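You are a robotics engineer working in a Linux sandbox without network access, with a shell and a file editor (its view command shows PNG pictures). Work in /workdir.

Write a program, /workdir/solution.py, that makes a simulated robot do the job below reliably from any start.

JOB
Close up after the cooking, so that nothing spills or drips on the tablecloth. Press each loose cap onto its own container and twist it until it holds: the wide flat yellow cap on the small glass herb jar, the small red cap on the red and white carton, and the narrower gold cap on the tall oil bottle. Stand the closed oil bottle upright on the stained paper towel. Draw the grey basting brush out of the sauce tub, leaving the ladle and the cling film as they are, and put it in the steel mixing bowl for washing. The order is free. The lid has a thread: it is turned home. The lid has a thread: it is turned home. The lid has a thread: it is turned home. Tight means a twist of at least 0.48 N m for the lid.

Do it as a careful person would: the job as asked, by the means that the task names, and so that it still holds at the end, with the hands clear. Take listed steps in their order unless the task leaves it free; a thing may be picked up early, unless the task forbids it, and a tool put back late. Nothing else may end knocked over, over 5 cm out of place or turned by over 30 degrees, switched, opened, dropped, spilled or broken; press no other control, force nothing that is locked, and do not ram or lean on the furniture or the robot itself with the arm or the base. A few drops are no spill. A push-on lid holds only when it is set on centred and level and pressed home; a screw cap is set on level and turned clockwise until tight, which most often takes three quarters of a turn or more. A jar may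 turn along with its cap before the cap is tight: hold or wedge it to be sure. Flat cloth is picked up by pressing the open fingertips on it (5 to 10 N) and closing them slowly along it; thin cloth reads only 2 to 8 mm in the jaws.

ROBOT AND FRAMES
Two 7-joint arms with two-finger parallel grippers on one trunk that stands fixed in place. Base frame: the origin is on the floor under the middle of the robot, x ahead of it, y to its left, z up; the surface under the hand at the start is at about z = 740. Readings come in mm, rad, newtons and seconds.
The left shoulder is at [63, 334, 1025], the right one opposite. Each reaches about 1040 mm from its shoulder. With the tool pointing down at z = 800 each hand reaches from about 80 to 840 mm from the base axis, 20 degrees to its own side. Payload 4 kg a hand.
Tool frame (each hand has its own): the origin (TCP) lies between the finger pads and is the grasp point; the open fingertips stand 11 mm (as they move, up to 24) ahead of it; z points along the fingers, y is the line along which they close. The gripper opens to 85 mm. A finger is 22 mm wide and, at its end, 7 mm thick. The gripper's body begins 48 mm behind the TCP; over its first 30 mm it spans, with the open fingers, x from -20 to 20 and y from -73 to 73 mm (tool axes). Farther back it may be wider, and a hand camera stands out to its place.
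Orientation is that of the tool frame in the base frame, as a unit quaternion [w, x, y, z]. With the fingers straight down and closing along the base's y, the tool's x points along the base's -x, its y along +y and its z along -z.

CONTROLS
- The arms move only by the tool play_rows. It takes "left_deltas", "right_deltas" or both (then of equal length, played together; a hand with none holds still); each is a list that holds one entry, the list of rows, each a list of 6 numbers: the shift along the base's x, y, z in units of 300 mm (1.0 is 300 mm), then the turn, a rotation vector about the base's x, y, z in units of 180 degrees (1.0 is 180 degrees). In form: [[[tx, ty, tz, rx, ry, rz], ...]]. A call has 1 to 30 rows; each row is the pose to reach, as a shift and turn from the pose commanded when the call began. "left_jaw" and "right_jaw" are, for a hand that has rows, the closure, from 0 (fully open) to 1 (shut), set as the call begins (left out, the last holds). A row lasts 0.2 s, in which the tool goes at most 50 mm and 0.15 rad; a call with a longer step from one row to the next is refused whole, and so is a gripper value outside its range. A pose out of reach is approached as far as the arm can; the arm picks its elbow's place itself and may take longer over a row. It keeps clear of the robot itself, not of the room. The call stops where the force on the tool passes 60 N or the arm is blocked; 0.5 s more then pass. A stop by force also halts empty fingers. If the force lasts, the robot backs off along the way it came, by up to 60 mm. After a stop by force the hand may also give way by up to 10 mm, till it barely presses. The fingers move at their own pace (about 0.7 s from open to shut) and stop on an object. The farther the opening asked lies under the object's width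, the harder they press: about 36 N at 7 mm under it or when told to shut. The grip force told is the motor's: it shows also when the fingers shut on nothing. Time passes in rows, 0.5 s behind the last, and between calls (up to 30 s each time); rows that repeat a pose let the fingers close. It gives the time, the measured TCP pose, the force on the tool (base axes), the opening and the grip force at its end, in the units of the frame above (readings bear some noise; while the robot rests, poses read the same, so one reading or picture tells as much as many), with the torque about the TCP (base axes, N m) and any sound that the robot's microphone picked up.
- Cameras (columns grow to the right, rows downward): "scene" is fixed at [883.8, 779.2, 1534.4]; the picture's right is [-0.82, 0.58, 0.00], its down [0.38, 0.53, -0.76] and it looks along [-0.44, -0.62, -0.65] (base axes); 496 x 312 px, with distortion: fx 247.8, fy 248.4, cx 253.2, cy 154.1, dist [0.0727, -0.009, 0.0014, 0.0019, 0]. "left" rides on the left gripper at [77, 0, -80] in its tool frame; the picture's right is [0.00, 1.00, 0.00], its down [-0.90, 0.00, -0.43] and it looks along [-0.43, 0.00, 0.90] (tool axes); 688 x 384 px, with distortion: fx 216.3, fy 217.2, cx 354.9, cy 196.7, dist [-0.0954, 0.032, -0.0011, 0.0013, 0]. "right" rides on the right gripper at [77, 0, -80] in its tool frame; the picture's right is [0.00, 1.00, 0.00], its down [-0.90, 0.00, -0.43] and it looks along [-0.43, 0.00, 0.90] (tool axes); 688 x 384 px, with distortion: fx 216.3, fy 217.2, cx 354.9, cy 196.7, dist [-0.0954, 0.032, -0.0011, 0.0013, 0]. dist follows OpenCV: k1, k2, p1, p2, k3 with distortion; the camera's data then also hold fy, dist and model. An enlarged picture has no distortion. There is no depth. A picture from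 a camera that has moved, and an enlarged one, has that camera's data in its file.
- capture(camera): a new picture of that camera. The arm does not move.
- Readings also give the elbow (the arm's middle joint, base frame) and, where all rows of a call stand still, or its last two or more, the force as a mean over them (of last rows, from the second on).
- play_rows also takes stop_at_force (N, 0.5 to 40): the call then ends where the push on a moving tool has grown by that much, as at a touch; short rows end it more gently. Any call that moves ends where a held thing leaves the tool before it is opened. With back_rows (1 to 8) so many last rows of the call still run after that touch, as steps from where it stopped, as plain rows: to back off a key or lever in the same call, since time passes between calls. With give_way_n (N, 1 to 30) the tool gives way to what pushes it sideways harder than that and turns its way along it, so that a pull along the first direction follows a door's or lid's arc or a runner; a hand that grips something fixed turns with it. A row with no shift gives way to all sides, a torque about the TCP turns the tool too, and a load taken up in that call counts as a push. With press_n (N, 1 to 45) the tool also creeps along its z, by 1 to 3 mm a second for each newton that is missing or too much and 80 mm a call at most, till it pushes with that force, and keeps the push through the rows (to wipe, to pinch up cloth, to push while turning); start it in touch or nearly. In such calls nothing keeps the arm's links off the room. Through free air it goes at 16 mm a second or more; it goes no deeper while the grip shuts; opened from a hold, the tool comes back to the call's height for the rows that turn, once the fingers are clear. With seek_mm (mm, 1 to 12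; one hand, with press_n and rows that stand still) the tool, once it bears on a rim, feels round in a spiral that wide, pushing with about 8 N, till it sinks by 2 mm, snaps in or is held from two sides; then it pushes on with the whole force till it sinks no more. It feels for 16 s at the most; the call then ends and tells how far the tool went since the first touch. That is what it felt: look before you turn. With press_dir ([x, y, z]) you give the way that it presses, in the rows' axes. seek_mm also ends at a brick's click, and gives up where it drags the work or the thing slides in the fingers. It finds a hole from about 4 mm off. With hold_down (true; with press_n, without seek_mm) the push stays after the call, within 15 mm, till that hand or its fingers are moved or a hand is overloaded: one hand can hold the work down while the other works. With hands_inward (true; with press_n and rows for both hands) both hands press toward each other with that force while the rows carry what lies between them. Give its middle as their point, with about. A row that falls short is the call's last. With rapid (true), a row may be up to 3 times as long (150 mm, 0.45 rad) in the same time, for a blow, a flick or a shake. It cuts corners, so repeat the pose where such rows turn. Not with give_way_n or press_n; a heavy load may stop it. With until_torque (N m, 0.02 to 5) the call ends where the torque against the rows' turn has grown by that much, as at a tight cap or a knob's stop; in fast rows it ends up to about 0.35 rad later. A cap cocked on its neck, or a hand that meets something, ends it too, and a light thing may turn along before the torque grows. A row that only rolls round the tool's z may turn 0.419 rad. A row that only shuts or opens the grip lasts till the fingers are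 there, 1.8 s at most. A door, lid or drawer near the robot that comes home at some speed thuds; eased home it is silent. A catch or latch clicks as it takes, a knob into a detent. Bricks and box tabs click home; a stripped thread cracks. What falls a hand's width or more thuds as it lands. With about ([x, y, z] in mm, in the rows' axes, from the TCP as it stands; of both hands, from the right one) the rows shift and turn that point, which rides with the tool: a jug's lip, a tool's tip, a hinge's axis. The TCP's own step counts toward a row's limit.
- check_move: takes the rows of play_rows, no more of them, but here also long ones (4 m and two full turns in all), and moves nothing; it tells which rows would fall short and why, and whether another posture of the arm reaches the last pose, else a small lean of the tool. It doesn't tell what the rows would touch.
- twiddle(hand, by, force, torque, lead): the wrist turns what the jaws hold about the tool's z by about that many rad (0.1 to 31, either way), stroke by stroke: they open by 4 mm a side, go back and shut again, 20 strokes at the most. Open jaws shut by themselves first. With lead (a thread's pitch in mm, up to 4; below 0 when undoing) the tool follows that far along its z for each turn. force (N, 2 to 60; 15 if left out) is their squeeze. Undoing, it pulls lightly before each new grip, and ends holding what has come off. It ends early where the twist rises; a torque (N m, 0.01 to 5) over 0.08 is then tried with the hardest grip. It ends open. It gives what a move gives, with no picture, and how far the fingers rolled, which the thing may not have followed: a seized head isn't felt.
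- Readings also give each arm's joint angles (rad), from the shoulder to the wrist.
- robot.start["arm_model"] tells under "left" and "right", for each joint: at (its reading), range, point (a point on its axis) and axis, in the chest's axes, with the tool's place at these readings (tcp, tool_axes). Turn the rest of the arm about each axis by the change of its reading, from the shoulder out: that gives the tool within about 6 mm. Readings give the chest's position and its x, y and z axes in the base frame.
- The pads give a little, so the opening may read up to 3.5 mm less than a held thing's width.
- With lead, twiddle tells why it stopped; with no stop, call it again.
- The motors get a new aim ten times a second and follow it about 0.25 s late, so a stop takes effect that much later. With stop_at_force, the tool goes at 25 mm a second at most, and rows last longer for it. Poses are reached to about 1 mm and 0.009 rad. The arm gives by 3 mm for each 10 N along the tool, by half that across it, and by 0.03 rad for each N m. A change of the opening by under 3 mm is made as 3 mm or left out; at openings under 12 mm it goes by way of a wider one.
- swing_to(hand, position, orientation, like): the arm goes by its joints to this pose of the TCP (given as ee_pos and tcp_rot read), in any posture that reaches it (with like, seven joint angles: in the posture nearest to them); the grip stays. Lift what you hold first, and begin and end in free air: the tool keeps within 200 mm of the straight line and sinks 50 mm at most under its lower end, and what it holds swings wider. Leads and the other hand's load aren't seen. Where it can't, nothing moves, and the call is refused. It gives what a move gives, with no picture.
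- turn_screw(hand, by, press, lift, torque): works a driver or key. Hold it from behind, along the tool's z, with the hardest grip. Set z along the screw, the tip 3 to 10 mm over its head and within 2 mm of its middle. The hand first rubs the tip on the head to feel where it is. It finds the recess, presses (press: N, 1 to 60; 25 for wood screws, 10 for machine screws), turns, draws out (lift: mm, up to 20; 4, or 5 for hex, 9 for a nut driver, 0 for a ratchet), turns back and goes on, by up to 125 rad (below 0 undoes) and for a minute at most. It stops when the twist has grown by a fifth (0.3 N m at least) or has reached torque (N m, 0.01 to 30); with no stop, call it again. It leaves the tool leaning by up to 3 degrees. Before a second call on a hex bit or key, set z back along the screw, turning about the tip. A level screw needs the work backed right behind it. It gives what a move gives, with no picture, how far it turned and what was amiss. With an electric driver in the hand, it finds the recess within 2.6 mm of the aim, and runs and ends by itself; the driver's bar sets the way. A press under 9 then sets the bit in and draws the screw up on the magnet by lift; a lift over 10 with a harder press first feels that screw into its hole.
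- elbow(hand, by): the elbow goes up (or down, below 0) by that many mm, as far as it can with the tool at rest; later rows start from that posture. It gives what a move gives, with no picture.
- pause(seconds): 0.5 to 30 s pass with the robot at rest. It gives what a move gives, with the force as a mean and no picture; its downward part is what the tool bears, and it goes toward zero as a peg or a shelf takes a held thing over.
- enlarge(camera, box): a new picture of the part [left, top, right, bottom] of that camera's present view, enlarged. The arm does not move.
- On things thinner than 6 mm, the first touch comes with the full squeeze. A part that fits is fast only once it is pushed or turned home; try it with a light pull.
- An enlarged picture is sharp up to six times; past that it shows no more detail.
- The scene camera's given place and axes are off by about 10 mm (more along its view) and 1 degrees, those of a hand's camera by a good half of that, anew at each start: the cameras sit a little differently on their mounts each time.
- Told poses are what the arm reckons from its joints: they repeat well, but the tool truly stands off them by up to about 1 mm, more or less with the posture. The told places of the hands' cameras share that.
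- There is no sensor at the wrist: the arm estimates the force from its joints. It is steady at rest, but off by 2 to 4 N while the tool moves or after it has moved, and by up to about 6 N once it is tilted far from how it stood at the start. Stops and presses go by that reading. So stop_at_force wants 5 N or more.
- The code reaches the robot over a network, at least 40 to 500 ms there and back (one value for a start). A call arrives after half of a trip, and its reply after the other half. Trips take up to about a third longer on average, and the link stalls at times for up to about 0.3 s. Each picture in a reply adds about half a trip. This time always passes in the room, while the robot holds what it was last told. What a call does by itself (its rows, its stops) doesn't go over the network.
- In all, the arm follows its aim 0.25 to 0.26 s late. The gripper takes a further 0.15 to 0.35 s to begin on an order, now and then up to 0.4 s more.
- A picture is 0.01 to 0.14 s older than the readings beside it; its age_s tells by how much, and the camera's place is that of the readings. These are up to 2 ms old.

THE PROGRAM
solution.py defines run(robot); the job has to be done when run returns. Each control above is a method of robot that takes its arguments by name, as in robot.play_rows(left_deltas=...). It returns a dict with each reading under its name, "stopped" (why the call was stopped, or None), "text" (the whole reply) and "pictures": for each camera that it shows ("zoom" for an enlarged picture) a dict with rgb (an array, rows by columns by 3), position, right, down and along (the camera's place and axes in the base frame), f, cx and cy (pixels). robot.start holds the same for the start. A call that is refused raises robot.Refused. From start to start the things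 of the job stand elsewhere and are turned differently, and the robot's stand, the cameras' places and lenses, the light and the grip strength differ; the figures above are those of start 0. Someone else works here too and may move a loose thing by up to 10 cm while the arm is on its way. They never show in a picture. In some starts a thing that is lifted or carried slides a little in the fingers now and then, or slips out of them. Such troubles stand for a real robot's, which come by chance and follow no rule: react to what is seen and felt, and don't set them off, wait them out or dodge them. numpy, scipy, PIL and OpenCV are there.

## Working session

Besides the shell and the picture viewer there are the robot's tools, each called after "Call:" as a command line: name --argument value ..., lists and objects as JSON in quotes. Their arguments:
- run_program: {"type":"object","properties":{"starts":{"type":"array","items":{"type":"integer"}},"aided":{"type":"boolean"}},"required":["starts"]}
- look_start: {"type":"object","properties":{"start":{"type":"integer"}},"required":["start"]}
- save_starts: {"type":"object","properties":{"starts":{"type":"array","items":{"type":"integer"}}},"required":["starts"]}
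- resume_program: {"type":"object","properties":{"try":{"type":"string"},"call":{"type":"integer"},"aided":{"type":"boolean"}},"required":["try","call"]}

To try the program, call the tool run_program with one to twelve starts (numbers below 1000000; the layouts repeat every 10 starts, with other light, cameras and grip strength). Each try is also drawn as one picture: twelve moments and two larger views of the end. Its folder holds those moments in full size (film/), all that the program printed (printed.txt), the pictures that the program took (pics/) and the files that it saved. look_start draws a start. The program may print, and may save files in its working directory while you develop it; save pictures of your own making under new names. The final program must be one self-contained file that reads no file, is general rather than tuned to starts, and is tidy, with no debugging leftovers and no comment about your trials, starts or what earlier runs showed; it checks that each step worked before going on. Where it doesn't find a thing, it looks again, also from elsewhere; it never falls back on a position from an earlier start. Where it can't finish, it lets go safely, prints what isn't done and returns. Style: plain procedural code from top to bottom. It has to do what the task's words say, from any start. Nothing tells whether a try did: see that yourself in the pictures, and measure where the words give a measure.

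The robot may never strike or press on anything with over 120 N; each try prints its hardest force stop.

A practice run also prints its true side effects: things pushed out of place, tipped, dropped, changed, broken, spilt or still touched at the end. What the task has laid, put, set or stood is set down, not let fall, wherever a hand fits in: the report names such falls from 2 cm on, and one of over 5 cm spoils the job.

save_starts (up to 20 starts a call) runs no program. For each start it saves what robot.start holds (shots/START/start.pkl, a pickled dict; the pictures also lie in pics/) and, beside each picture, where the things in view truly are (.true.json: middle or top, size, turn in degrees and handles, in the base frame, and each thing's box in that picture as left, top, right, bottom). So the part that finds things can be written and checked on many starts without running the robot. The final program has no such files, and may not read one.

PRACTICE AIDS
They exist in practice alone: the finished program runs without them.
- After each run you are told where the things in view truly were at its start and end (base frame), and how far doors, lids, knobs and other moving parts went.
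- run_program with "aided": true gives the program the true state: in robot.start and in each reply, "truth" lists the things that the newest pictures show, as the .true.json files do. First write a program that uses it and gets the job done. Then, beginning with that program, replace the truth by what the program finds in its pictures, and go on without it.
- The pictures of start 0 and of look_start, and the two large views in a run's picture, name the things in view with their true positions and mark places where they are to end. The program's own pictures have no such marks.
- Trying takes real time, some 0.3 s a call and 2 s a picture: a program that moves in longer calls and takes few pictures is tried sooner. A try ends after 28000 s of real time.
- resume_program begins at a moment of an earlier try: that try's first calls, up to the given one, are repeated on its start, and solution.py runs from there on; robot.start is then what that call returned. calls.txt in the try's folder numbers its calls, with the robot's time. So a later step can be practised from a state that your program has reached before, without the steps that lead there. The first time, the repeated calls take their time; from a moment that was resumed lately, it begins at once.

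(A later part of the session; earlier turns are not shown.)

Call:
run_program --starts '[44,45,47,48,51,53]'

```text
start 44: the program ran to its end; ended at 811 s after 475 calls; force stops 0; side effects: none; picture: runs/022_start44/film.png
truly, at the start (base frame, mm): spice jar middle [444.0, -62.0, 790.0], turned -18.0 degrees; passata carton middle [308.0, -64.0, 806.0], turned 167.0 degrees; olive oil bottle middle [370.0, -230.0, 884.0], turned 86.0 degrees; stained paper towel middle [408.0, 288.0, 741.0], its own corners [[283.0, 173.0, 740.0], [533.0, 175.0, 741.0], [532.0, 403.0, 740.0], [280.0, 401.0, 740.0]], 100% lying open; basting brush middle [689.0, 493.0, 837.0], turned -11.0 degrees; steel mixing bowl middle [392.0, -478.0, 795.0], turned 82.0 degrees; lid middle [380.0, 70.0, 749.0], turned 0.0 degrees; clean paper towel middle [428.0, 255.0, 740.0], its own corners [[314.0, 140.0, 740.0], [542.0, 140.0, 740.0], [542.0, 370.0, 740.0], [314.0, 370.0, 740.0]], 100% lying open; lid middle [380.0, -150.0, 750.0], turned 0.0 degrees; glass bowl middle [633.0, 271.0, 783.0], turned 0.0 degrees; lid middle [380.0, -30.0, 745.0], turned 0.0 degrees; egg yolk middle [607.0, 260.0, 749.0]
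truly, at the end (base frame, mm): spice jar middle [444.0, -61.0, 790.0], turned -18.0 degrees; passata carton middle [309.0, -63.0, 806.0], turned 167.0 degrees; olive oil bottle middle [404.0, 289.0, 885.0], turned 90.0 degrees; stained paper towel middle [408.0, 288.0, 741.0], its own corners [[282.0, 174.0, 740.0], [532.0, 174.0, 741.0], [534.0, 402.0, 740.0], [282.0, 402.0, 740.0]], 100% lying open; basting brush middle [405.0, -544.0, 829.0], turned -80.0 degrees; steel mixing bowl middle [392.0, -478.0, 795.0], turned 82.0 degrees; lid middle [404.0, 289.0, 1022.0], turned 89.0 degrees; cling film middle [587.0, 461.0, 817.0], turned -7.0 degrees; cast-iron skillet middle [410.0, 620.0, 783.0], turned 73.0 degrees; bacon rasher middle [380.0, 507.0, 764.0]; bacon rasher middle [368.0, 550.0, 765.0]; bacon rasher middle [450.0, 525.0, 765.0]; bacon rasher middle [397.0, 586.0, 765.0]; bacon rasher middle [411.0, 625.0, 764.0]; round wooden board middle [395.0, 558.0, 748.0], turned 20.0 degrees
Looking again: right hand: stopped in row 4 (right hand): the held thing left the tool; the commanded pose is now the measured one.
The cap of the jar is tight: 0.80 N m after 4.7 rad.
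The cap of the carton is tight: 0.86 N m after 4.8 rad.
The cap of the bottle is tight: 0.76 N m after 4.7 rad.
Done.

start 45: the program ran to its end; ended at 754 s after 433 calls; force stops 0; side effects: none; picture: runs/022_start45/film.png
truly, at the start (base frame, mm): spice jar middle [248.0, -51.0, 790.0], turned 111.0 degrees; passata carton middle [404.0, -38.0, 806.0], turned -120.0 degrees; olive oil bottle middle [286.0, -297.0, 884.0], turned -30.0 degrees; stained paper towel middle [358.0, 238.0, 741.0], its own corners [[233.0, 123.0, 740.0], [483.0, 125.0, 741.0], [482.0, 353.0, 740.0], [230.0, 351.0, 740.0]], 100% lying open; basting brush middle [639.0, 443.0, 837.0], turned -11.0 degrees; steel mixing bowl middle [315.0, -559.0, 795.0], turned 171.0 degrees
truly, at the end (base frame, mm): spice jar middle [248.0, -51.0, 790.0], turned 110.0 degrees; passata carton middle [405.0, -38.0, 806.0], turned -120.0 degrees; olive oil bottle middle [354.0, 240.0, 885.0], turned -1.0 degrees; stained paper towel middle [358.0, 238.0, 741.0], its own corners [[233.0, 123.0, 740.0], [483.0, 126.0, 741.0], [482.0, 354.0, 740.0], [231.0, 351.0, 740.0]], 100% lying open; basting brush middle [304.0, -622.0, 828.0], turned -100.0 degrees; steel mixing bowl middle [315.0, -559.0, 795.0], turned 171.0 degrees; lid middle [354.0, 240.0, 1022.0], turned 169.0 degrees; cling film middle [537.0, 411.0, 817.0], turned -7.0 degrees; cast-iron skillet middle [360.0, 570.0, 783.0], turned 73.0 degrees; bacon rasher middle [400.0, 475.0, 765.0]; bacon rasher middle [347.0, 536.0, 765.0]; bacon rasher middle [361.0, 575.0, 764.0]; bacon rasher middle [318.0, 500.0, 765.0]; bacon rasher middle [330.0, 457.0, 764.0]; round wooden board middle [345.0, 508.0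, 748.0], turned 20.0 degrees
The cap of the jar is tight: 0.84 N m after 4.5 rad.
The cap of the carton is tight: 0.98 N m after 4.8 rad.
The cap of the bottle is tight: 0.76 N m after 5.1 rad.
Done.

start 47: the program ran to its end; ended at 749 s after 398 calls; force stops 0; side effects: none; picture: runs/022_start47/film.png
truly, at the start (base frame, mm): spice jar middle [530.0, -122.0, 790.0], turned 30.0 degrees; passata carton middle [349.0, -287.0, 806.0], turned -158.0 degrees; olive oil bottle middle [526.0, -240.0, 884.0], turned -84.0 degrees; stained paper towel middle [458.0, 238.0, 741.0], its own corners [[333.0, 123.0, 740.0], [583.0, 125.0, 741.0], [582.0, 353.0, 740.0], [330.0, 351.0, 740.0]], 100% lying open; basting brush middle [739.0, 443.0, 837.0], turned -11.0 degrees; steel mixing bowl middle [428.0, -612.0, 795.0], turned 173.0 degrees
truly, at the end (base frame, mm): spice jar middle [529.0, -122.0, 790.0], turned 29.0 degrees; passata carton middle [347.0, -287.0, 806.0], turned -160.0 degrees; olive oil bottle middle [454.0, 238.0, 885.0], turned -89.0 degrees; stained paper towel middle [461.0, 240.0, 741.0], its own corners [[337.0, 124.0, 740.0], [586.0, 127.0, 741.0], [585.0, 355.0, 740.0], [333.0, 352.0, 740.0]], 100% lying open; basting brush middle [440.0, -675.0, 828.0], turned -80.0 degrees; steel mixing bowl middle [428.0, -612.0, 795.0], turned 174.0 degrees; lid middle [454.0, 238.0, 1022.0], turned -23.0 degrees; lid middle [347.0, -287.0, 871.0], turned 144.0 degrees; cast-iron skillet middle [460.0, 570.0, 783.0], turned 73.0 degrees; bacon rasher middle [418.0, 500.0, 765.0]; bacon rasher middle [447.0, 536.0, 765.0]; bacon rasher middle [430.0, 457.0, 764.0]; bacon rasher middle [461.0, 575.0, 764.0]; bacon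 rasher middle [500.0, 475.0, 765.0]; cling film middle [637.0, 411.0, 817.0], turned -7.0 degrees; round wooden board middle [445.0, 508.0, 748.0], turned 20.0 degrees
The cap of the jar is tight: 0.94 N m after 4.6 rad.
The cap of the carton is tight: 0.84 N m after 6.4 rad.
The cap of the bottle is tight: 0.77 N m after 5.2 rad.
Done.

start 48: the program ran to its end; ended at 775 s after 400 calls; force stops 0; side effects: none; picture: runs/022_start48/film.png
truly, at the start (base frame, mm): spice jar middle [319.0, -84.0, 790.0], turned -123.0 degrees; passata carton middle [460.0, -90.0, 806.0], turned 0.0 degrees; olive oil bottle middle [435.0, -233.0, 884.0], turned -164.0 degrees; stained paper towel middle [408.0, 288.0, 741.0], its own corners [[283.0, 173.0, 740.0], [533.0, 175.0, 741.0], [532.0, 403.0, 740.0], [280.0, 401.0, 740.0]], 100% lying open; basting brush middle [689.0, 493.0, 837.0], turned -11.0 degrees; steel mixing bowl middle [385.0, -477.0, 795.0], turned -8.0 degrees; lid middle [380.0, 70.0, 749.0], turned 0.0 degrees; clean paper towel middle [428.0, 255.0, 740.0], its own corners [[314.0, 140.0, 740.0], [542.0, 140.0, 740.0], [542.0, 370.0, 740.0], [314.0, 370.0, 740.0]], 100% lying open; glass bowl middle [633.0, 271.0, 783.0], turned 0.0 degrees; lid middle [380.0, -30.0, 745.0], turned 0.0 degrees; egg yolk middle [607.0, 260.0, 749.0]
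truly, at the end (base frame, mm): spice jar middle [317.0, -85.0, 790.0], turned -123.0 degrees; passata carton middle [458.0, -90.0, 806.0], turned -2.0 degrees; olive oil bottle middle [403.0, 286.0, 885.0], turned 177.0 degrees; stained paper towel middle [408.0, 288.0, 741.0], its own corners [[285.0, 171.0, 740.0], [534.0, 177.0, 741.0], [531.0, 405.0, 740.0], [279.0, 399.0, 740.0]], 100% lying open; basting brush middle [396.0, -542.0, 828.0], turned -80.0 degrees; steel mixing bowl middle [385.0, -477.0, 795.0], turned -9.0 degrees; lid middle [403.0, 287.0, 1022.0], turned 57.0 degrees; cling film middle [587.0, 461.0, 817.0], turned -7.0 degrees; cast-iron skillet middle [410.0, 620.0, 783.0], turned 73.0 degrees; bacon rasher middle [380.0, 507.0, 764.0]; bacon rasher middle [368.0, 550.0, 765.0]; bacon rasher middle [450.0, 525.0, 765.0]; bacon rasher middle [397.0, 586.0, 765.0]; bacon rasher middle [411.0, 625.0, 764.0]; round wooden board middle [395.0, 558.0, 748.0], turned 20.0 degrees
The cap of the jar is tight: 0.82 N m after 4.6 rad.
The cap of the carton is tight: 0.99 N m after 4.9 rad.
The cap of the bottle is tight: 0.84 N m after 4.9 rad.
Done.

start 51: the program ran to its end; ended at 749 s after 382 calls; force stops 0; side effects: none; picture: runs/022_start51/film.png
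truly, at the start (base frame, mm): spice jar middle [368.0, -206.0, 790.0], turned -68.0 degrees; passata carton middle [519.0, -216.0, 806.0], turned -134.0 degrees; olive oil bottle middle [508.0, -356.0, 884.0], turned -141.0 degrees; stained paper towel middle [458.0, 188.0, 741.0], its own corners [[333.0, 73.0, 740.0], [583.0, 75.0, 741.0], [582.0, 303.0, 740.0], [330.0, 301.0, 740.0]], 100% lying open; basting brush middle [739.0, 393.0, 837.0], turned -11.0 degrees; steel mixing bowl middle [419.0, -608.0, 795.0], turned -101.0 degrees; lid middle [430.0, -30.0, 749.0], turned 0.0 degrees; lid middle [430.0, -250.0, 750.0], turned 0.0 degrees
truly, at the end (base frame, mm): spice jar middle [368.0, -206.0, 790.0], turned -69.0 degrees; passata carton middle [519.0, -215.0, 806.0], turned -135.0 degrees; olive oil bottle middle [449.0, 191.0, 885.0], turned 178.0 degrees; stained paper towel middle [461.0, 189.0, 741.0], its own corners [[336.0, 74.0, 740.0], [585.0, 75.0, 741.0], [586.0, 303.0, 740.0], [334.0, 302.0, 740.0]], 100% lying open; basting brush middle [431.0, -674.0, 828.0], turned -80.0 degrees; steel mixing bowl middle [419.0, -608.0, 795.0], turned -101.0 degrees; lid middle [449.0, 191.0, 1022.0], turned 86.0 degrees; cast-iron skillet middle [460.0, 520.0, 783.0], turned 73.0 degrees; bacon rasher middle [447.0, 486.0, 765.0]; bacon rasher middle [461.0, 525.0, 764.0]; bacon rasher middle [418.0, 450.0, 765.0]; bacon rasher middle [430.0, 407.0, 764.0]; bacon rasher middle [500.0, 425.0, 765.0]; round wooden board middle [445.0, 458.0, 748.0], turned 20.0 degrees; cling film middle [637.0, 361.0, 817.0], turned -7.0 degrees
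The cap of the jar is tight: 0.79 N m after 4.5 rad.
The cap of the carton is tight: 0.92 N m after 4.9 rad.
The cap of the bottle is tight: 0.88 N m after 5.0 rad.
Done.

start 53: the program ran to its end; ended at 810 s after 430 calls; force stops 0; side effects: none; picture: runs/022_start53/film.png
truly, at the start (base frame, mm): spice jar middle [248.0, -180.0, 790.0], turned -1.0 degrees; passata carton middle [390.0, -132.0, 806.0], turned -89.0 degrees; olive oil bottle middle [268.0, -439.0, 884.0], turned -24.0 degrees; stained paper towel middle [358.0, 188.0, 741.0], its own corners [[233.0, 73.0, 740.0], [483.0, 75.0, 741.0], [482.0, 303.0, 740.0], [230.0, 301.0, 740.0]], 100% lying open; basting brush middle [639.0, 393.0, 837.0], turned -11.0 degrees; steel mixing bowl middle [348.0, -651.0, 795.0], turned -174.0 degrees
truly, at the end (base frame, mm): spice jar middle [247.0, -179.0, 790.0], turned -2.0 degrees; passata carton middle [390.0, -133.0, 806.0], turned -89.0 degrees; olive oil bottle middle [353.0, 185.0, 885.0], turned 1.0 degrees; stained paper towel middle [358.0, 189.0, 741.0], its own corners [[235.0, 72.0, 740.0], [484.0, 77.0, 741.0], [482.0, 305.0, 740.0], [230.0, 300.0, 740.0]], 100% lying open; basting brush middle [361.0, -714.0, 827.0], turned -80.0 degrees; steel mixing bowl middle [348.0, -651.0, 795.0], turned -175.0 degrees; lid middle [353.0, 185.0, 1022.0], turned 161.0 degrees; cling film middle [537.0, 361.0, 817.0], turned -7.0 degrees; cast-iron skillet middle [360.0, 520.0, 783.0], turned 73.0 degrees; bacon rasher middle [361.0, 525.0, 764.0]; bacon rasher middle [347.0, 486.0, 765.0]; bacon rasher middle [400.0, 425.0, 765.0]; bacon rasher middle [318.0, 450.0, 765.0]; bacon rasher middle [330.0, 407.0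, 764.0]; round wooden board middle [345.0, 458.0, 748.0], turned 20.0 degrees
truly, parts that move: kitchen scale tare button slides from 0 (shut) to 2 (open) mm: -0 at the start, -0 to -0 on the way, -0 at the end; pepper mill top turns from 0 (shut) to 360 (open) degrees: 0 at the start, 0 to 0 on the way, 0 at the end
The cap of the jar is tight: 0.83 N m after 4.6 rad.
The cap of the carton is tight: 1.00 N m after 4.8 rad.
The cap of the bottle is tight: 0.82 N m after 5.0 rad.
Done.
```

```bash
cd /workdir && grep -vE " go |  off |find (bottle|carton|jar|bowl|yellow|gold|red)|twist|in hand" runs/022_start44/notes.txt | cut -c1-190 | head -70
```

```text
27.6 #5c14 towel 260.0 [403. 290.   0.] 0.41
44.6 #9c23 calibrated left [-7.610e-01  3.573e+00 -4.665e+00 -9.000e-03  4.000e-03  2.000e-03] 0.18
68.1 #13c35 calibrated right [-8.900e-01 -5.187e+00 -7.423e+00  3.000e-03  8.000e-03  4.000e-03] 0.23
68.1 #13c35 towel 266.0 [400. 288.   0.] 0.41
97.8 #18c51 towel [401. 289.   0.] 0.41
100.1 #19c53 examine bottle [ 371.8 -230.2    0. ] [0.91, 0.12]
102.8 #20c55 examine carton [308.2 -63.9   0. ] [0.72, 0.29]
104.7 #21c57 examine jar [444.6 -61.9   0. ] [0.81, 0.04]
111.8 #22c60 examine bowl [ 393.7 -477.7    0. ] [0.79]
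119.6 #23c63 examine yellow cap [380.5  70.1   0. ] [0.89]
124.8 #24c65 examine gold cap [ 380.8 -150.5    0. ] [0.93]
127.5 #25c67 examine red cap [380.6 -29.8   0. ] [0.93]
127.5 #25c67 STEP the brush is not in the bowl
135.1 #26c70 examine bowl [ 393.3 -479.     0. ] [0.81]
135.1 #26c70 in bowl 0.0
135.1 #26c70 find brush [641. 502.   6.] 100 [0.61, 0.43]
144.8 #28c76 brush [641.24 504.61   6.11] 97.0 [0.7, 0.53]
157.2 #28c84 took brush l [641.0, 505.0, 858.6] F [2.1, -0.9, -0.2] Tz 0.03 0.06 w 29.6 37.8  
159.9 #28c86 lifted brush l [640.5, 505.8, 988.8] F [-0.5, -1.0, -1.6] Tz 0.03 0.34 w 29.6 38.1  
159.9 #28c86 lay (array([390.59386392, 268.6611505 , 750.        ]), -0.95)
167.7 #28c89 lowered l [391.2, 268.6, 768.2] F [1.2, -1.5, 1.5] Tz 0.07 0.13 w 29.6 37.3 stopped in row 12 (left hand): the force on the tool changed by as muc 
185.4 #30c98 brush [390.99 268.82  -1.  ] 8.5 [0.72, 0.52]
198.9 #30c106 took brush r [404.0, 248.1, 767.8] F [-0.3, -0.6, 0.0] Tz 0.2 0.24 w 10.4 38.1  
200.3 #30c107 HEARD call 107 ['stopped in row 4 (right hand): the held thing left the tool; the commanded pose is now the measured one']
200.3 #30c107 TROUBLE right hand: stopped in row 4 (right hand): the held thing left the tool; the commanded pose is now the measured one
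231.6 #35c125 towel [403. 291.   0.] 0.29
231.6 #35c125 STEP the brush is not in the bowl
239.5 #36c128 examine bowl [ 393.7 -477.8    0. ] [0.78]
239.5 #36c128 in bowl 0.0
239.5 #36c128 find brush [388.2 272.3   5.2] 10 [0.57, 0.37]
250.2 #38c133 brush [390.42 270.35   5.27] 8.5 [0.72, 0.52]
262.0 #38c139 took brush r [402.9, 250.3, 767.6] F [0.0, -1.3, 0.3] Tz 0.08 0.07 w 10.4 37.5  
264.8 #38c141 lifted brush r [403.3, 249.3, 897.1] F [2.1, -1.5, -1.1] Tz -0.05 0.08 w 10.4 37.9  
273.5 #39c146 examine bowl [ 393.8 -478.7    0. ] [0.73]
273.5 #39c146 lay (array([ 398.35339755, -504.28766286,  796.        ]), np.float64(-1.3962634015954636))
279.7 #39c149 lowered r [400.6, -514.9, 829.6] F [-0.9, 0.2, 0.7] Tz 0.2 0.11 w 9.9 37.7 stopped in row 9 (right hand): the force on the tool changed by as muc 
284.8 #40c153 examine bowl [ 393.6 -479.4    0. ] [0.78]
284.8 #40c153 in bowl 1.0
307.1 #45c167 towel [402. 288.   0.] 0.41
307.1 #45c167 STEP the jar is not closed
310.6 #46c169 examine yellow cap [380.7  70.    0. ] [0.89]
320.7 #46c177 took yellow cap r [380.6, 70.2, 766.4] F [-0.5, -2.0, -0.8] Tz 0.18 0.16 w 38.9 37.3  
324.4 #47c180 examine jar [444.8 -62.2   0. ] [0.8, 0.03]
324.4 #48c181 hold jar az-90 dip17 up z47 w43 st1.2 used 0.1 yaw 2.10
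333.8 #49c187 touch 15.5 r [444.7, -61.3, 850.7] F [-0.6, -0.7, 0.1] Tz 0.25 0.19 w 38.9 36.9 stopped in row 13 (right hand): the force on the tool changed by as mu 
357.9 #50c201 took jar l [444.5, -55.7, 786.9] F [-0.7, 2.8, -2.0] Tz 0.16 0.08 w 41.5 37.8  
360.8 #50c202 press 15.8 {} r [445.3, -61.6, 850.4] F [-2.8, -2.1, 10.3] Tz 0.14 0.1 w 38.9 37.4  
368.9 #50c207 took yellow cap r [445.4, -62.0, 854.1] F [0.9, -0.6, 0.2] Tz -0.08 -0.05 w 38.9 37.9  
378.9 #50c212 took yellow cap r [445.0, -61.3, 854.2] F [0.0, -1.5, -1.8] Tz 0.2 -0.13 w 38.9 37.6  
386.9 #50c217 took yellow cap r [445.6, -62.0, 854.1] F [-0.8, -2.2, 3.6] Tz 0.1 -0.17 w 38.3 38.1  
399.2 #50c226 took yellow cap r [445.1, -62.0, 854.0] F [0.7, -2.0, -1.0] Tz 0.01 0.03 w 39.1 37.1  
408.7 #51c233 examine jar [444.9 -61.    0. ] [0.0, 0.93]
441.5 #56c252 towel [401. 288.   0.] 0.41
441.5 #56c252 STEP the carton is not closed
441.5 #56c252 room ('carton', [np.float64(308.20994535453275), np.float64(76.08654820819342), np.float64(-0.23159265358979297)])
450.4 #57c255 examine carton [308.3 -63.9   0. ] [0.72, 0.3]
461.8 #57c263 took carton r [308.7, -63.9, 853.6] F [-0.6, -1.0, 0.3] Tz 0.22 0.21 w 46.1 18.4  
462.8 #57c264 lifted carton 10 r [309.4, -63.9, 864.0] F [0.0, -2.6, -3.7] Tz -0.13 0.21 w 46.1 18.1  
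466.1 #57c265 carried carton r [308.2, 75.9, 862.1] F [2.7, -0.3, -4.4] Tz 0.02 0.19 w 46.1 18.2  
467.7 #57c266 lowered r [308.9, 75.4, 856.1] F [1.3, -0.2, -1.3] Tz 0.33 0.2 w 46.1 18.1 stopped in row 5 (right hand): the force on the tool changed by as muc 
472.1 #58c270 examine carton [308.5  75.3   0. ] [0.72, 0.3]
474.6 #59c272 examine red cap [380.5 -29.9   0. ] [0.93]
484.7 #59c280 took red cap r [380.5, -29.8, 765.8] F [1.5, -1.1, 0.4] Tz 0.16 0.24 w 27.3 38.0  
492.4 #60c284 examine carton [308.8  75.1   0. ] [0.72, 0.31]
492.4 #61c285 hold carton az-103 dip17 dn z90 w75 st1.9 used 0.3 yaw -1.12
500.6 #62c292 touch 0.7 r [309.4, 75.3, 898.6] F [0.2, -0.3, -1.7] Tz 0.17 0.16 w 27.3 38.1 stopped in row 6 (right hand): the force on the tool changed by as muc 
517.8 #63c303 took carton l [308.2, 74.2, 829.7] F [-2.3, -0.2, -1.6] Tz 0.21 0.15 w 73.1 14.4  
520.8 #63c304 press 4.8 {} r [308.8, 75.3, 894.5] F [-2.2, -1.6, 10.1] Tz 0.2 0.14 w 27.3 38.1  
530.5 #63c309 took red cap r [309.1, 74.5, 893.8] F [-0.1, 0.2, -0.4] Tz -0.15 0.34 w 27.3 37.7  
545.2 #63c317 took red cap r [309.0, 74.1, 893.6] F [1.1, -2.1, -0.6] Tz 0.05 0.05 w 27.3 38.3  
```

View /workdir/runs/022_start44/film.png

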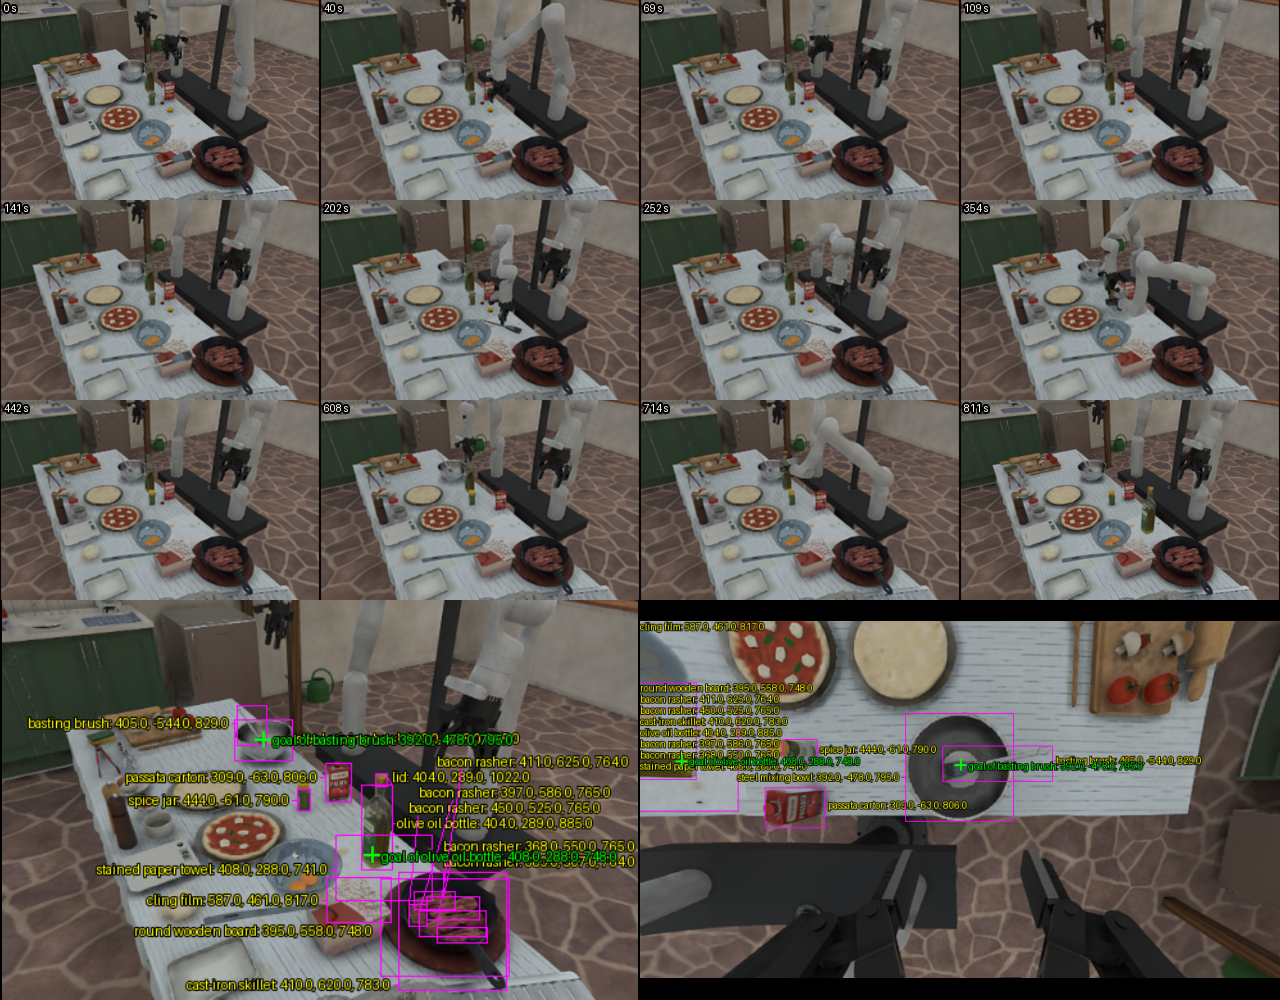

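```bash
cd /workdir && grep -E "carton|twist|press|touch|red cap" runs/022_start47/notes.txt | grep -v "find " | cut -c1-190 | head -90
```

```text
107.0 #20c56 examine carton [ 348.8 -288.1    0. ] [0.77, 0.31]
125.7 #25c67 examine red cap [430.3 -81.3   0. ] [0.92]
280.4 #41c156 touch 11.4 r [529.4, -122.7, 854.8] F [1.4, 0.2, -1.4] Tz 0.11 -0.06 w 38.9 33.3 stopped in row 12 (right hand): the force on the tool changed by as mu 
306.9 #42c171 press 11.5 {} r [529.8, -122.9, 854.7] F [-3.9, -1.5, 8.9] Tz 0.12 -0.19 w 38.9 33.6  
310.3 #42c172 twist 1.35 depth 12.4 felt -0.07 r [529.4, -122.7, 853.8] F [-1.3, -1.3, 8.1] Tz 0.16 -0.02 w 38.9 33.6  
320.5 #42c177 twist 3.00 depth 13.4 felt 0.00 r [529.5, -123.1, 852.8] F [0.9, 0.5, -1.7] Tz 0.11 -0.17 w 38.9 33.3  
330.0 #42c182 twist 4.50 depth 13.5 felt -0.46 r [529.3, -122.8, 852.7] F [1.4, 2.6, -2.3] Tz -0.38 0.21 w 38.9 33.9 stopped in row 17 (right hand): the torque grew by the amount asked; t 
331.0 #42c183 twist 4.53 depth 13.5 felt 0.25 r [528.9, -122.8, 852.7] F [0.2, 0.2, -1.6] Tz 0.44 -0.38 w 38.9 33.7  
332.0 #42c184 twist 4.59 depth 13.5 felt 0.59 r [528.5, -122.8, 852.7] F [0.9, 0.3, -2.1] Tz 0.76 -0.76 w 38.9 33.3  
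338.9 #42c189 twist 4.62 depth 11.6 felt 0.94 r [528.7, -123.0, 854.6] F [-0.4, -1.9, -2.1] Tz 0.85 -1.18 w 38.9 33.2  
387.9 #48c215 STEP the carton is not closed
395.5 #49c218 examine red cap [430.2 -81.2   0. ] [0.92]
405.7 #49c226 took red cap r [429.9, -80.8, 766.7] F [0.2, -0.1, -1.0] Tz 0.05 -0.09 w 26.9 33.8  
421.8 #50c232 examine carton [ 347.8 -286.8    0. ] [0.77, 0.31]
421.8 #51c233 in hand red cap [1.38 0.79]
421.8 #51c233 hold carton az-68 dip6 up z70 w75 st2.4 used 0.0 yaw -1.80
437.0 #52c238 in hand red cap [1.11 0.79]
443.4 #52c243 touch -0.5 r [348.1, -286.6, 899.8] F [-0.6, 0.5, -0.4] Tz 0.1 0.06 w 26.9 33.7 stopped in row 5 (right hand): the force on the tool changed by as muc 
443.4 #53c244 in hand red cap [1.29 0.79]
470.5 #53c258 took carton l [348.3, -286.5, 810.4] F [-0.1, 2.7, -1.1] Tz 0.06 -0.19 w 73.1 15.0  
473.5 #53c259 press -0.4 {} r [348.4, -286.3, 899.7] F [-1.4, 0.0, 9.1] Tz 0.05 -0.25 w 26.9 33.8  
490.3 #53c260 press 3.4 {'seek_mm': 5} r [345.7, -286.8, 895.9] F [5.7, -5.8, 8.1] Tz 0.1 -0.22 w 26.9 33.7  ['the right tool went since the first touch: [-2.6, -0.3, -4.2]']
495.7 #53c261 twist 2.40 depth 4.9 felt -0.01 r [344.4, -286.1, 894.4] F [5.4, -2.6, 4.6] Tz 0.17 -0.12 w 26.9 33.9  
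502.7 #53c265 took red cap r [344.5, -285.0, 894.2] F [6.7, -0.6, 0.1] Tz 0.11 -0.16 w 26.9 34.1  
508.1 #53c266 twist 4.80 depth 7.1 felt -0.05 r [343.2, -285.1, 892.2] F [5.3, -1.6, -2.2] Tz 0.23 0.03 w 26.9 34.1  
514.4 #53c270 took red cap r [343.9, -285.0, 894.6] F [7.8, -3.7, -0.1] Tz 0.05 -0.29 w 26.9 34.4  
517.8 #53c271 twist 6.08 depth 5.8 felt -0.25 r [344.1, -285.0, 893.5] F [1.8, -0.2, -1.5] Tz -0.15 0.03 w 26.9 33.5 stopped in row 14 (right hand): the torque grew by the amount asked; t 
518.9 #53c272 twist 6.12 depth 5.8 felt 0.41 r [343.9, -284.9, 893.5] F [1.8, 0.9, -2.4] Tz 0.46 -0.68 w 26.9 33.8  
519.9 #53c273 twist 6.17 depth 5.8 felt 0.49 r [344.0, -285.0, 893.5] F [0.5, 0.5, -1.4] Tz 0.56 -0.74 w 26.9 33.7  
520.9 #53c274 twist 6.23 depth 5.9 felt 0.52 r [343.9, -284.9, 893.4] F [0.1, -0.8, -1.8] Tz 0.59 -0.76 w 26.9 34.0  
521.9 #53c275 twist 6.30 depth 6.2 felt 0.54 r [344.0, -285.5, 893.1] F [0.9, -0.9, -2.0] Tz 0.55 -0.84 w 26.9 33.7  
523.6 #53c276 twist 6.34 depth 5.5 felt 0.66 r [344.2, -285.1, 893.8] F [1.7, -1.0, -3.6] Tz 0.78 -0.85 w 26.9 34.2  
524.6 #53c277 twist 6.40 depth 5.7 felt 0.84 r [343.7, -284.6, 893.6] F [0.6, 0.5, -3.7] Tz 0.99 -1.01 w 26.9 33.2  
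533.9 #54c282 examine carton [ 346.7 -287.1    0. ] [0.17, 1.0]
622.1 #63c330 touch -0.5 r [526.7, -241.0, 1055.4] F [0.2, 0.3, -0.7] Tz 0.11 -0.09 w 32.4 33.8 stopped in row 6 (right hand): the force on the tool changed by as muc 
643.3 #64c341 press -0.5 {} r [526.8, -240.8, 1055.4] F [1.0, -1.4, 8.8] Tz 0.06 -0.03 w 32.4 33.7  
647.7 #64c342 press 12.9 {'seek_mm': 5} r [525.6, -240.3, 1042.0] F [1.9, -1.2, -2.2] Tz 0.02 -0.15 w 32.4 33.7 stopped in row 2 (right hand): it sank and bears again, or is held fro ['the r
653.9 #64c343 twist 2.40 depth 14.4 felt 0.09 r [525.9, -240.4, 1040.5] F [0.5, -0.9, -5.5] Tz 0.14 -0.21 w 32.4 33.8  
664.7 #64c348 twist 4.50 depth 15.1 felt -0.22 r [526.3, -240.7, 1039.8] F [1.4, -0.1, -1.8] Tz -0.27 -0.22 w 32.4 33.7 stopped in row 23 (right hand): the torque grew by the amount asked; t
665.7 #64c349 twist 4.53 depth 15.1 felt 0.47 r [525.9, -240.5, 1039.8] F [1.2, -1.4, -1.7] Tz 0.4 -0.94 w 32.4 33.6  
666.8 #64c350 twist 4.58 depth 15.0 felt 0.72 r [525.6, -240.8, 1039.9] F [0.7, -0.5, -1.7] Tz 0.73 -1.11 w 32.4 33.8  
667.8 #64c351 twist 4.64 depth 15.0 felt 0.70 r [525.4, -240.6, 1039.9] F [0.5, 0.3, -2.1] Tz 0.78 -1.02 w 32.4 33.2  
668.8 #64c352 twist 4.70 depth 15.0 felt 0.66 r [525.7, -240.8, 1039.9] F [0.6, 0.2, -1.7] Tz 0.69 -1.02 w 32.4 33.6  
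669.8 #64c353 twist 4.76 depth 15.1 felt 0.62 r [525.6, -240.4, 1039.8] F [0.0, -1.0, -2.5] Tz 0.65 -0.99 w 32.4 33.9  
676.8 #64c358 twist 4.79 depth 14.6 felt 0.69 r [525.4, -240.1, 1040.3] F [0.1, 0.3, -2.7] Tz 0.8 -0.95 w 32.4 33.4  
677.8 #64c359 twist 4.85 depth 14.6 felt 0.62 r [525.3, -240.5, 1040.3] F [0.9, -0.5, -1.3] Tz 0.74 -0.86 w 32.4 33.8  
678.8 #64c360 twist 4.92 depth 14.6 felt 0.56 r [525.2, -240.6, 1040.3] F [-0.4, -0.4, -3.8] Tz 0.71 -0.78 w 32.4 34.0  
679.8 #64c361 twist 4.98 depth 14.6 felt 0.49 r [525.3, -240.5, 1040.3] F [1.2, -0.7, -1.0] Tz 0.62 -0.73 w 32.4 34.2  
680.9 #64c362 twist 5.04 depth 14.7 felt 0.54 r [525.5, -240.4, 1040.2] F [-0.3, 0.5, -2.5] Tz 0.66 -0.79 w 32.0 33.9  
681.9 #64c363 twist 5.09 depth 14.6 felt 0.69 r [525.3, -239.8, 1040.3] F [-0.1, -1.2, -2.6] Tz 0.81 -0.94 w 32.0 33.7  
682.9 #64c364 twist 5.15 depth 14.7 felt 0.77 r [525.7, -239.8, 1040.2] F [0.4, -0.1, -1.0] Tz 0.82 -1.09 w 32.0 33.8  
```

```bash
cd /workdir && for s in 44 45 47 48 51 53; do echo == $s; grep -E "calibrated|touch|press|in hand|lowered|HEARD" runs/022_start$s/notes.txt | sed -E 's/stopped in.*//; s/Tz.*//' | awk '{$1="";print}' | cut -c1-110 | grep -vE "in hand" ; grep -E "in hand" runs/022_start$s/notes.txt | sed -E 's/.*cap//' | tr -d '\n'; echo; done
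```

```text
== 44
 #9c23 calibrated left [-7.610e-01 3.573e+00 -4.665e+00 -9.000e-03 4.000e-03 2.000e-03] 0.18
 #13c35 calibrated right [-8.900e-01 -5.187e+00 -7.423e+00 3.000e-03 8.000e-03 4.000e-03] 0.23
 #28c89 lowered l [391.2, 268.6, 768.2] F [1.2, -1.5, 1.5]
 #30c107 HEARD call 107 ['
 #39c149 lowered r [400.6, -514.9, 829.6] F [-0.9, 0.2, 0.7]
 #49c187 touch 15.5 r [444.7, -61.3, 850.7] F [-0.6, -0.7, 0.1]
 #50c202 press 15.8 {} r [445.3, -61.6, 850.4] F [-2.8, -2.1, 10.3]
 #57c266 lowered r [308.9, 75.4, 856.1] F [1.3, -0.2, -1.3]
 #62c292 touch 0.7 r [309.4, 75.3, 898.6] F [0.2, -0.3, -1.7]
 #63c304 press 4.8 {} r [308.8, 75.3, 894.5] F [-2.2, -1.6, 10.1]
 #70c364 lowered r [373.3, -269.6, 1009.0] F [-2.2, -0.7, -4.4]
 #75c389 touch 12.9 r [372.7, -267.9, 1042.0] F [1.1, -1.7, 0.9]
 #76c399 press 12.9 {} r [373.0, -267.7, 1042.0] F [-1.5, -0.6, 11.1]
 #77c423 lowered l [403.3, 292.2, 918.0] F [-1.8, 0.7, -4.8]
 #84c454 lowered r [309.1, -63.3, 853.5] F [-1.2, -0.4, -4.6]
 [0.86 0.85] [0.76 0.83] [0.65 0.88] [1.59 0.8 ] [1.58 0.74] [1.73 0.76] [0.9  0.75] [0.79 1.24] [0.76 1.25]
== 45
 #9c28 calibrated left [ 6.303e+00 1.962e+00 -2.814e+00 -1.000e-03 -1.000e-02 -4.000e-03] 0.16
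 #13c41 calibrated right [ 3.9070e+00 5.5710e+00 -2.1557e+01 1.1000e-02 0.0000e+00 -0.0000e+00] 0.23
 #28c100 lowered l [343.3, 215.5, 768.9] F [2.0, -0.2, 3.5]
 #31c127 lowered r [310.1, -595.2, 828.0] F [2.6, 1.3, 0.1]
 #41c163 touch 0.2 r [247.0, -50.4, 866.0] F [-0.3, -0.7, 1.1]
 #42c179 press 11.4 {} r [247.6, -50.4, 854.8] F [-0.7, 0.6, 10.9]
 #49c235 lowered r [343.5, 81.6, 854.6] F [-0.7, -0.1, -1.6]
 #54c256 touch 3.4 r [342.6, 81.7, 895.9] F [-0.6, -0.7, 0.2]
 #55c268 press 3.5 {} r [343.0, 82.2, 895.8] F [-2.1, -2.8, 10.5]
 #65c334 touch -0.2 r [285.8, -295.7, 1055.1] F [-0.8, -1.2, 0.0]
 #66c346 press -0.2 {} r [286.1, -295.6, 1055.1] F [-0.6, 0.4, 10.5]
 #66c347 press 13.3 {'seek_mm': 5} r [285.8, -297.7, 1041.6] F [-1.9, 1.2, 1.1]
 #67c378 lowered l [353.1, 244.5, 918.9] F [1.2, 4.4, -5.0]
 #76c416 lowered r [403.4, -38.1, 853.4] F [-2.0, 1.0, -1.5]
 [1.11 0.88] [1.04 0.91] [1.01 0.92] [1.34 0.97] [1.16 0.96] [2.06 0.94] [1.07 0.76] [0.78 0.78] [0.76 0.78]
== 47
 #9c25 calibrated left [-6.3920e+00 1.0200e+00 -1.4824e+01 -4.0000e-03 -3.0000e-03 -2.0000e-03] 0.18
 #13c39 calibrated right [ 6.020e-01 8.408e+00 -7.687e+00 9.000e-03 1.000e-03 1.000e-03] 0.32
 #28c89 lowered l [439.3, 217.5, 768.9] F [-1.1, -0.5, -1.0]
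 #31c118 lowered r [434.0, -647.8, 829.3] F [0.0, -0.2, -1.5]
 #41c156 touch 11.4 r [529.4, -122.7, 854.8] F [1.4, 0.2, -1.4]
 #42c171 press 11.5 {} r [529.8, -122.9, 854.7] F [-3.9, -1.5, 8.9]
 #52c243 touch -0.5 r [348.1, -286.6, 899.8] F [-0.6, 0.5, -0.4]
 #53c259 press -0.4 {} r [348.4, -286.3, 899.7] F [-1.4, 0.0, 9.1]
 #53c260 press 3.4 {'seek_mm': 5} r [345.7, -286.8, 895.9] F [5.7, -5.8, 8.1]
 #63c330 touch -0.5 r [526.7, -241.0, 1055.4] F [0.2, 0.3, -0.7]
 #64c341 press -0.5 {} r [526.8, -240.8, 1055.4] F [1.0, -1.4, 8.8]
 #64c342 press 12.9 {'seek_mm': 5} r [525.6, -240.3, 1042.0] F [1.9, -1.2, -2.2]
 #65c374 lowered l [453.3, 240.9, 918.4] F [0.6, -0.2, -4.4]
 [1.02 0.86] [0.94 0.88] [0.92 0.89] [1.38 0.79] [1.11 0.79] [1.29 0.79] [0.7  0.74] [0.67 0.74] [0.71 0.75]
== 48
 #9c25 calibrated left [-9.270e-01 3.733e+00 8.769e+00 -0.000e+00 2.000e-03 2.000e-03] 0.43
 #13c38 calibrated right [ 6.0000e-02 9.3610e+00 -1.4707e+01 6.0000e-03 0.0000e+00 -0.0000e+00] 0.2
 #28c89 lowered l [391.6, 266.5, 768.2] F [-0.2, 1.4, 2.0]
 #31c116 lowered r [391.7, -512.9, 830.6] F [1.2, -0.7, 0.6]
 #41c154 touch 14.4 r [319.1, -85.4, 851.8] F [2.0, -0.3, 0.1]
 #42c169 press 14.4 {} r [318.8, -85.2, 851.8] F [-1.5, -1.2, 9.5]
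 #52c244 touch 5.9 r [460.3, -91.5, 893.4] F [2.0, 1.3, 1.1]
 #53c255 press 5.9 {} r [460.0, -91.1, 893.4] F [-1.2, 0.9, 10.1]
 #63c329 touch 17.8 r [434.8, -234.4, 1037.1] F [0.7, -1.0, 0.2]
 #64c342 press 17.8 {} r [434.5, -234.4, 1037.1] F [-1.4, -2.4, 10.0]
 #65c373 lowered l [403.1, 288.6, 918.2] F [0.1, 0.1, -1.4]
 [1.   0.95] [1.06 0.88] [0.88 0.9 ] [1.12 0.79] [0.95 0.75] [1.27 0.8 ] [0.66 0.73] [0.89 0.75] [0.86 0.75]
== 51
 #9c28 calibrated left [-5.1550e+00 8.3700e-01 -1.6139e+01 -4.0000e-03 2.0000e-03 1.0000e-03] 0.11
 #13c42 calibrated right [-5.9010e+00 4.4280e+00 -1.5855e+01 3.0000e-03 1.0000e-03 0.0000e+00] 0.1
 #28c91 lowered l [439.8, 171.8, 767.8] F [-1.5, 0.6, 1.3]
 #31c119 lowered r [426.4, -645.1, 829.6] F [0.5, -1.0, 2.8]
 #41c158 touch 12.0 r [368.2, -205.7, 854.2] F [1.5, -0.8, 0.1]
 #42c171 press 11.9 {} r [368.9, -206.0, 854.3] F [-2.3, -1.2, 8.4]
 #52c237 touch -0.5 r [519.2, -217.0, 899.8] F [1.1, -0.5, 0.5]
 #53c249 press 4.3 {} r [519.1, -216.3, 895.0] F [-1.8, -0.8, 9.4]
 #63c312 touch 13.2 r [508.5, -355.0, 1041.7] F [2.1, 1.9, 1.5]
 #64c324 press 13.2 {} r [509.1, -355.5, 1041.7] F [-0.7, 0.8, 10.0]
 #65c358 lowered l [450.1, 195.1, 918.0] F [-0.6, -2.1, -1.2]
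 [1.14 0.93] [1.01 0.9 ] [1.01 0.92] [1.25 0.83] [1.27 0.84] [1.73 0.83] [0.84 0.77] [0.79 0.76] [0.87 0.76]
== 53
 #9c27 calibrated left [ 3.8510e+00 1.2690e+00 -1.1476e+01 -1.0000e-03 3.0000e-03 -0.0000e+00] 0.37
 #13c40 calibrated right [-5.701e+00 5.698e+00 -6.926e+00 9.000e-03 5.000e-03 3.000e-03] 0.19
 #28c96 lowered l [343.7, 164.3, 767.0] F [-0.4, -1.7, -0.1]
 #31c124 lowered r [356.6, -686.3, 828.7] F [0.7, 1.3, 1.2]
 #41c164 touch 11.6 r [247.8, -179.9, 854.6] F [1.1, -0.8, 0.8]
 #42c179 press 11.7 {} r [247.4, -179.5, 854.5] F [-2.0, -1.5, 9.6]
 #49c242 lowered r [411.2, -93.0, 853.5] F [-0.2, -1.6, -1.4]
 #54c267 touch 4.2 r [411.0, -92.4, 895.1] F [1.7, -0.7, 1.3]
 #55c277 press 4.3 {} r [410.7, -92.3, 895.0] F [-1.0, -2.1, 9.7]
 #65c338 touch 13.3 r [268.2, -438.9, 1041.6] F [1.3, 0.1, 0.8]
 #66c349 press 13.3 {} r [268.9, -438.7, 1041.6] F [-0.1, 0.4, 9.7]
 #67c380 lowered l [353.3, 189.1, 917.6] F [-0.6, -1.3, -3.2]
 #74c413 lowered r [390.7, -133.4, 854.0] F [0.6, -0.3, -2.1]
 [1.25 0.98] [1.1  0.96] [1.   0.94] [1.17 0.77] [1.04 0.79] [1.76 0.79] [0.8  0.77] [0.68 0.74] [0.66 0.75]
```

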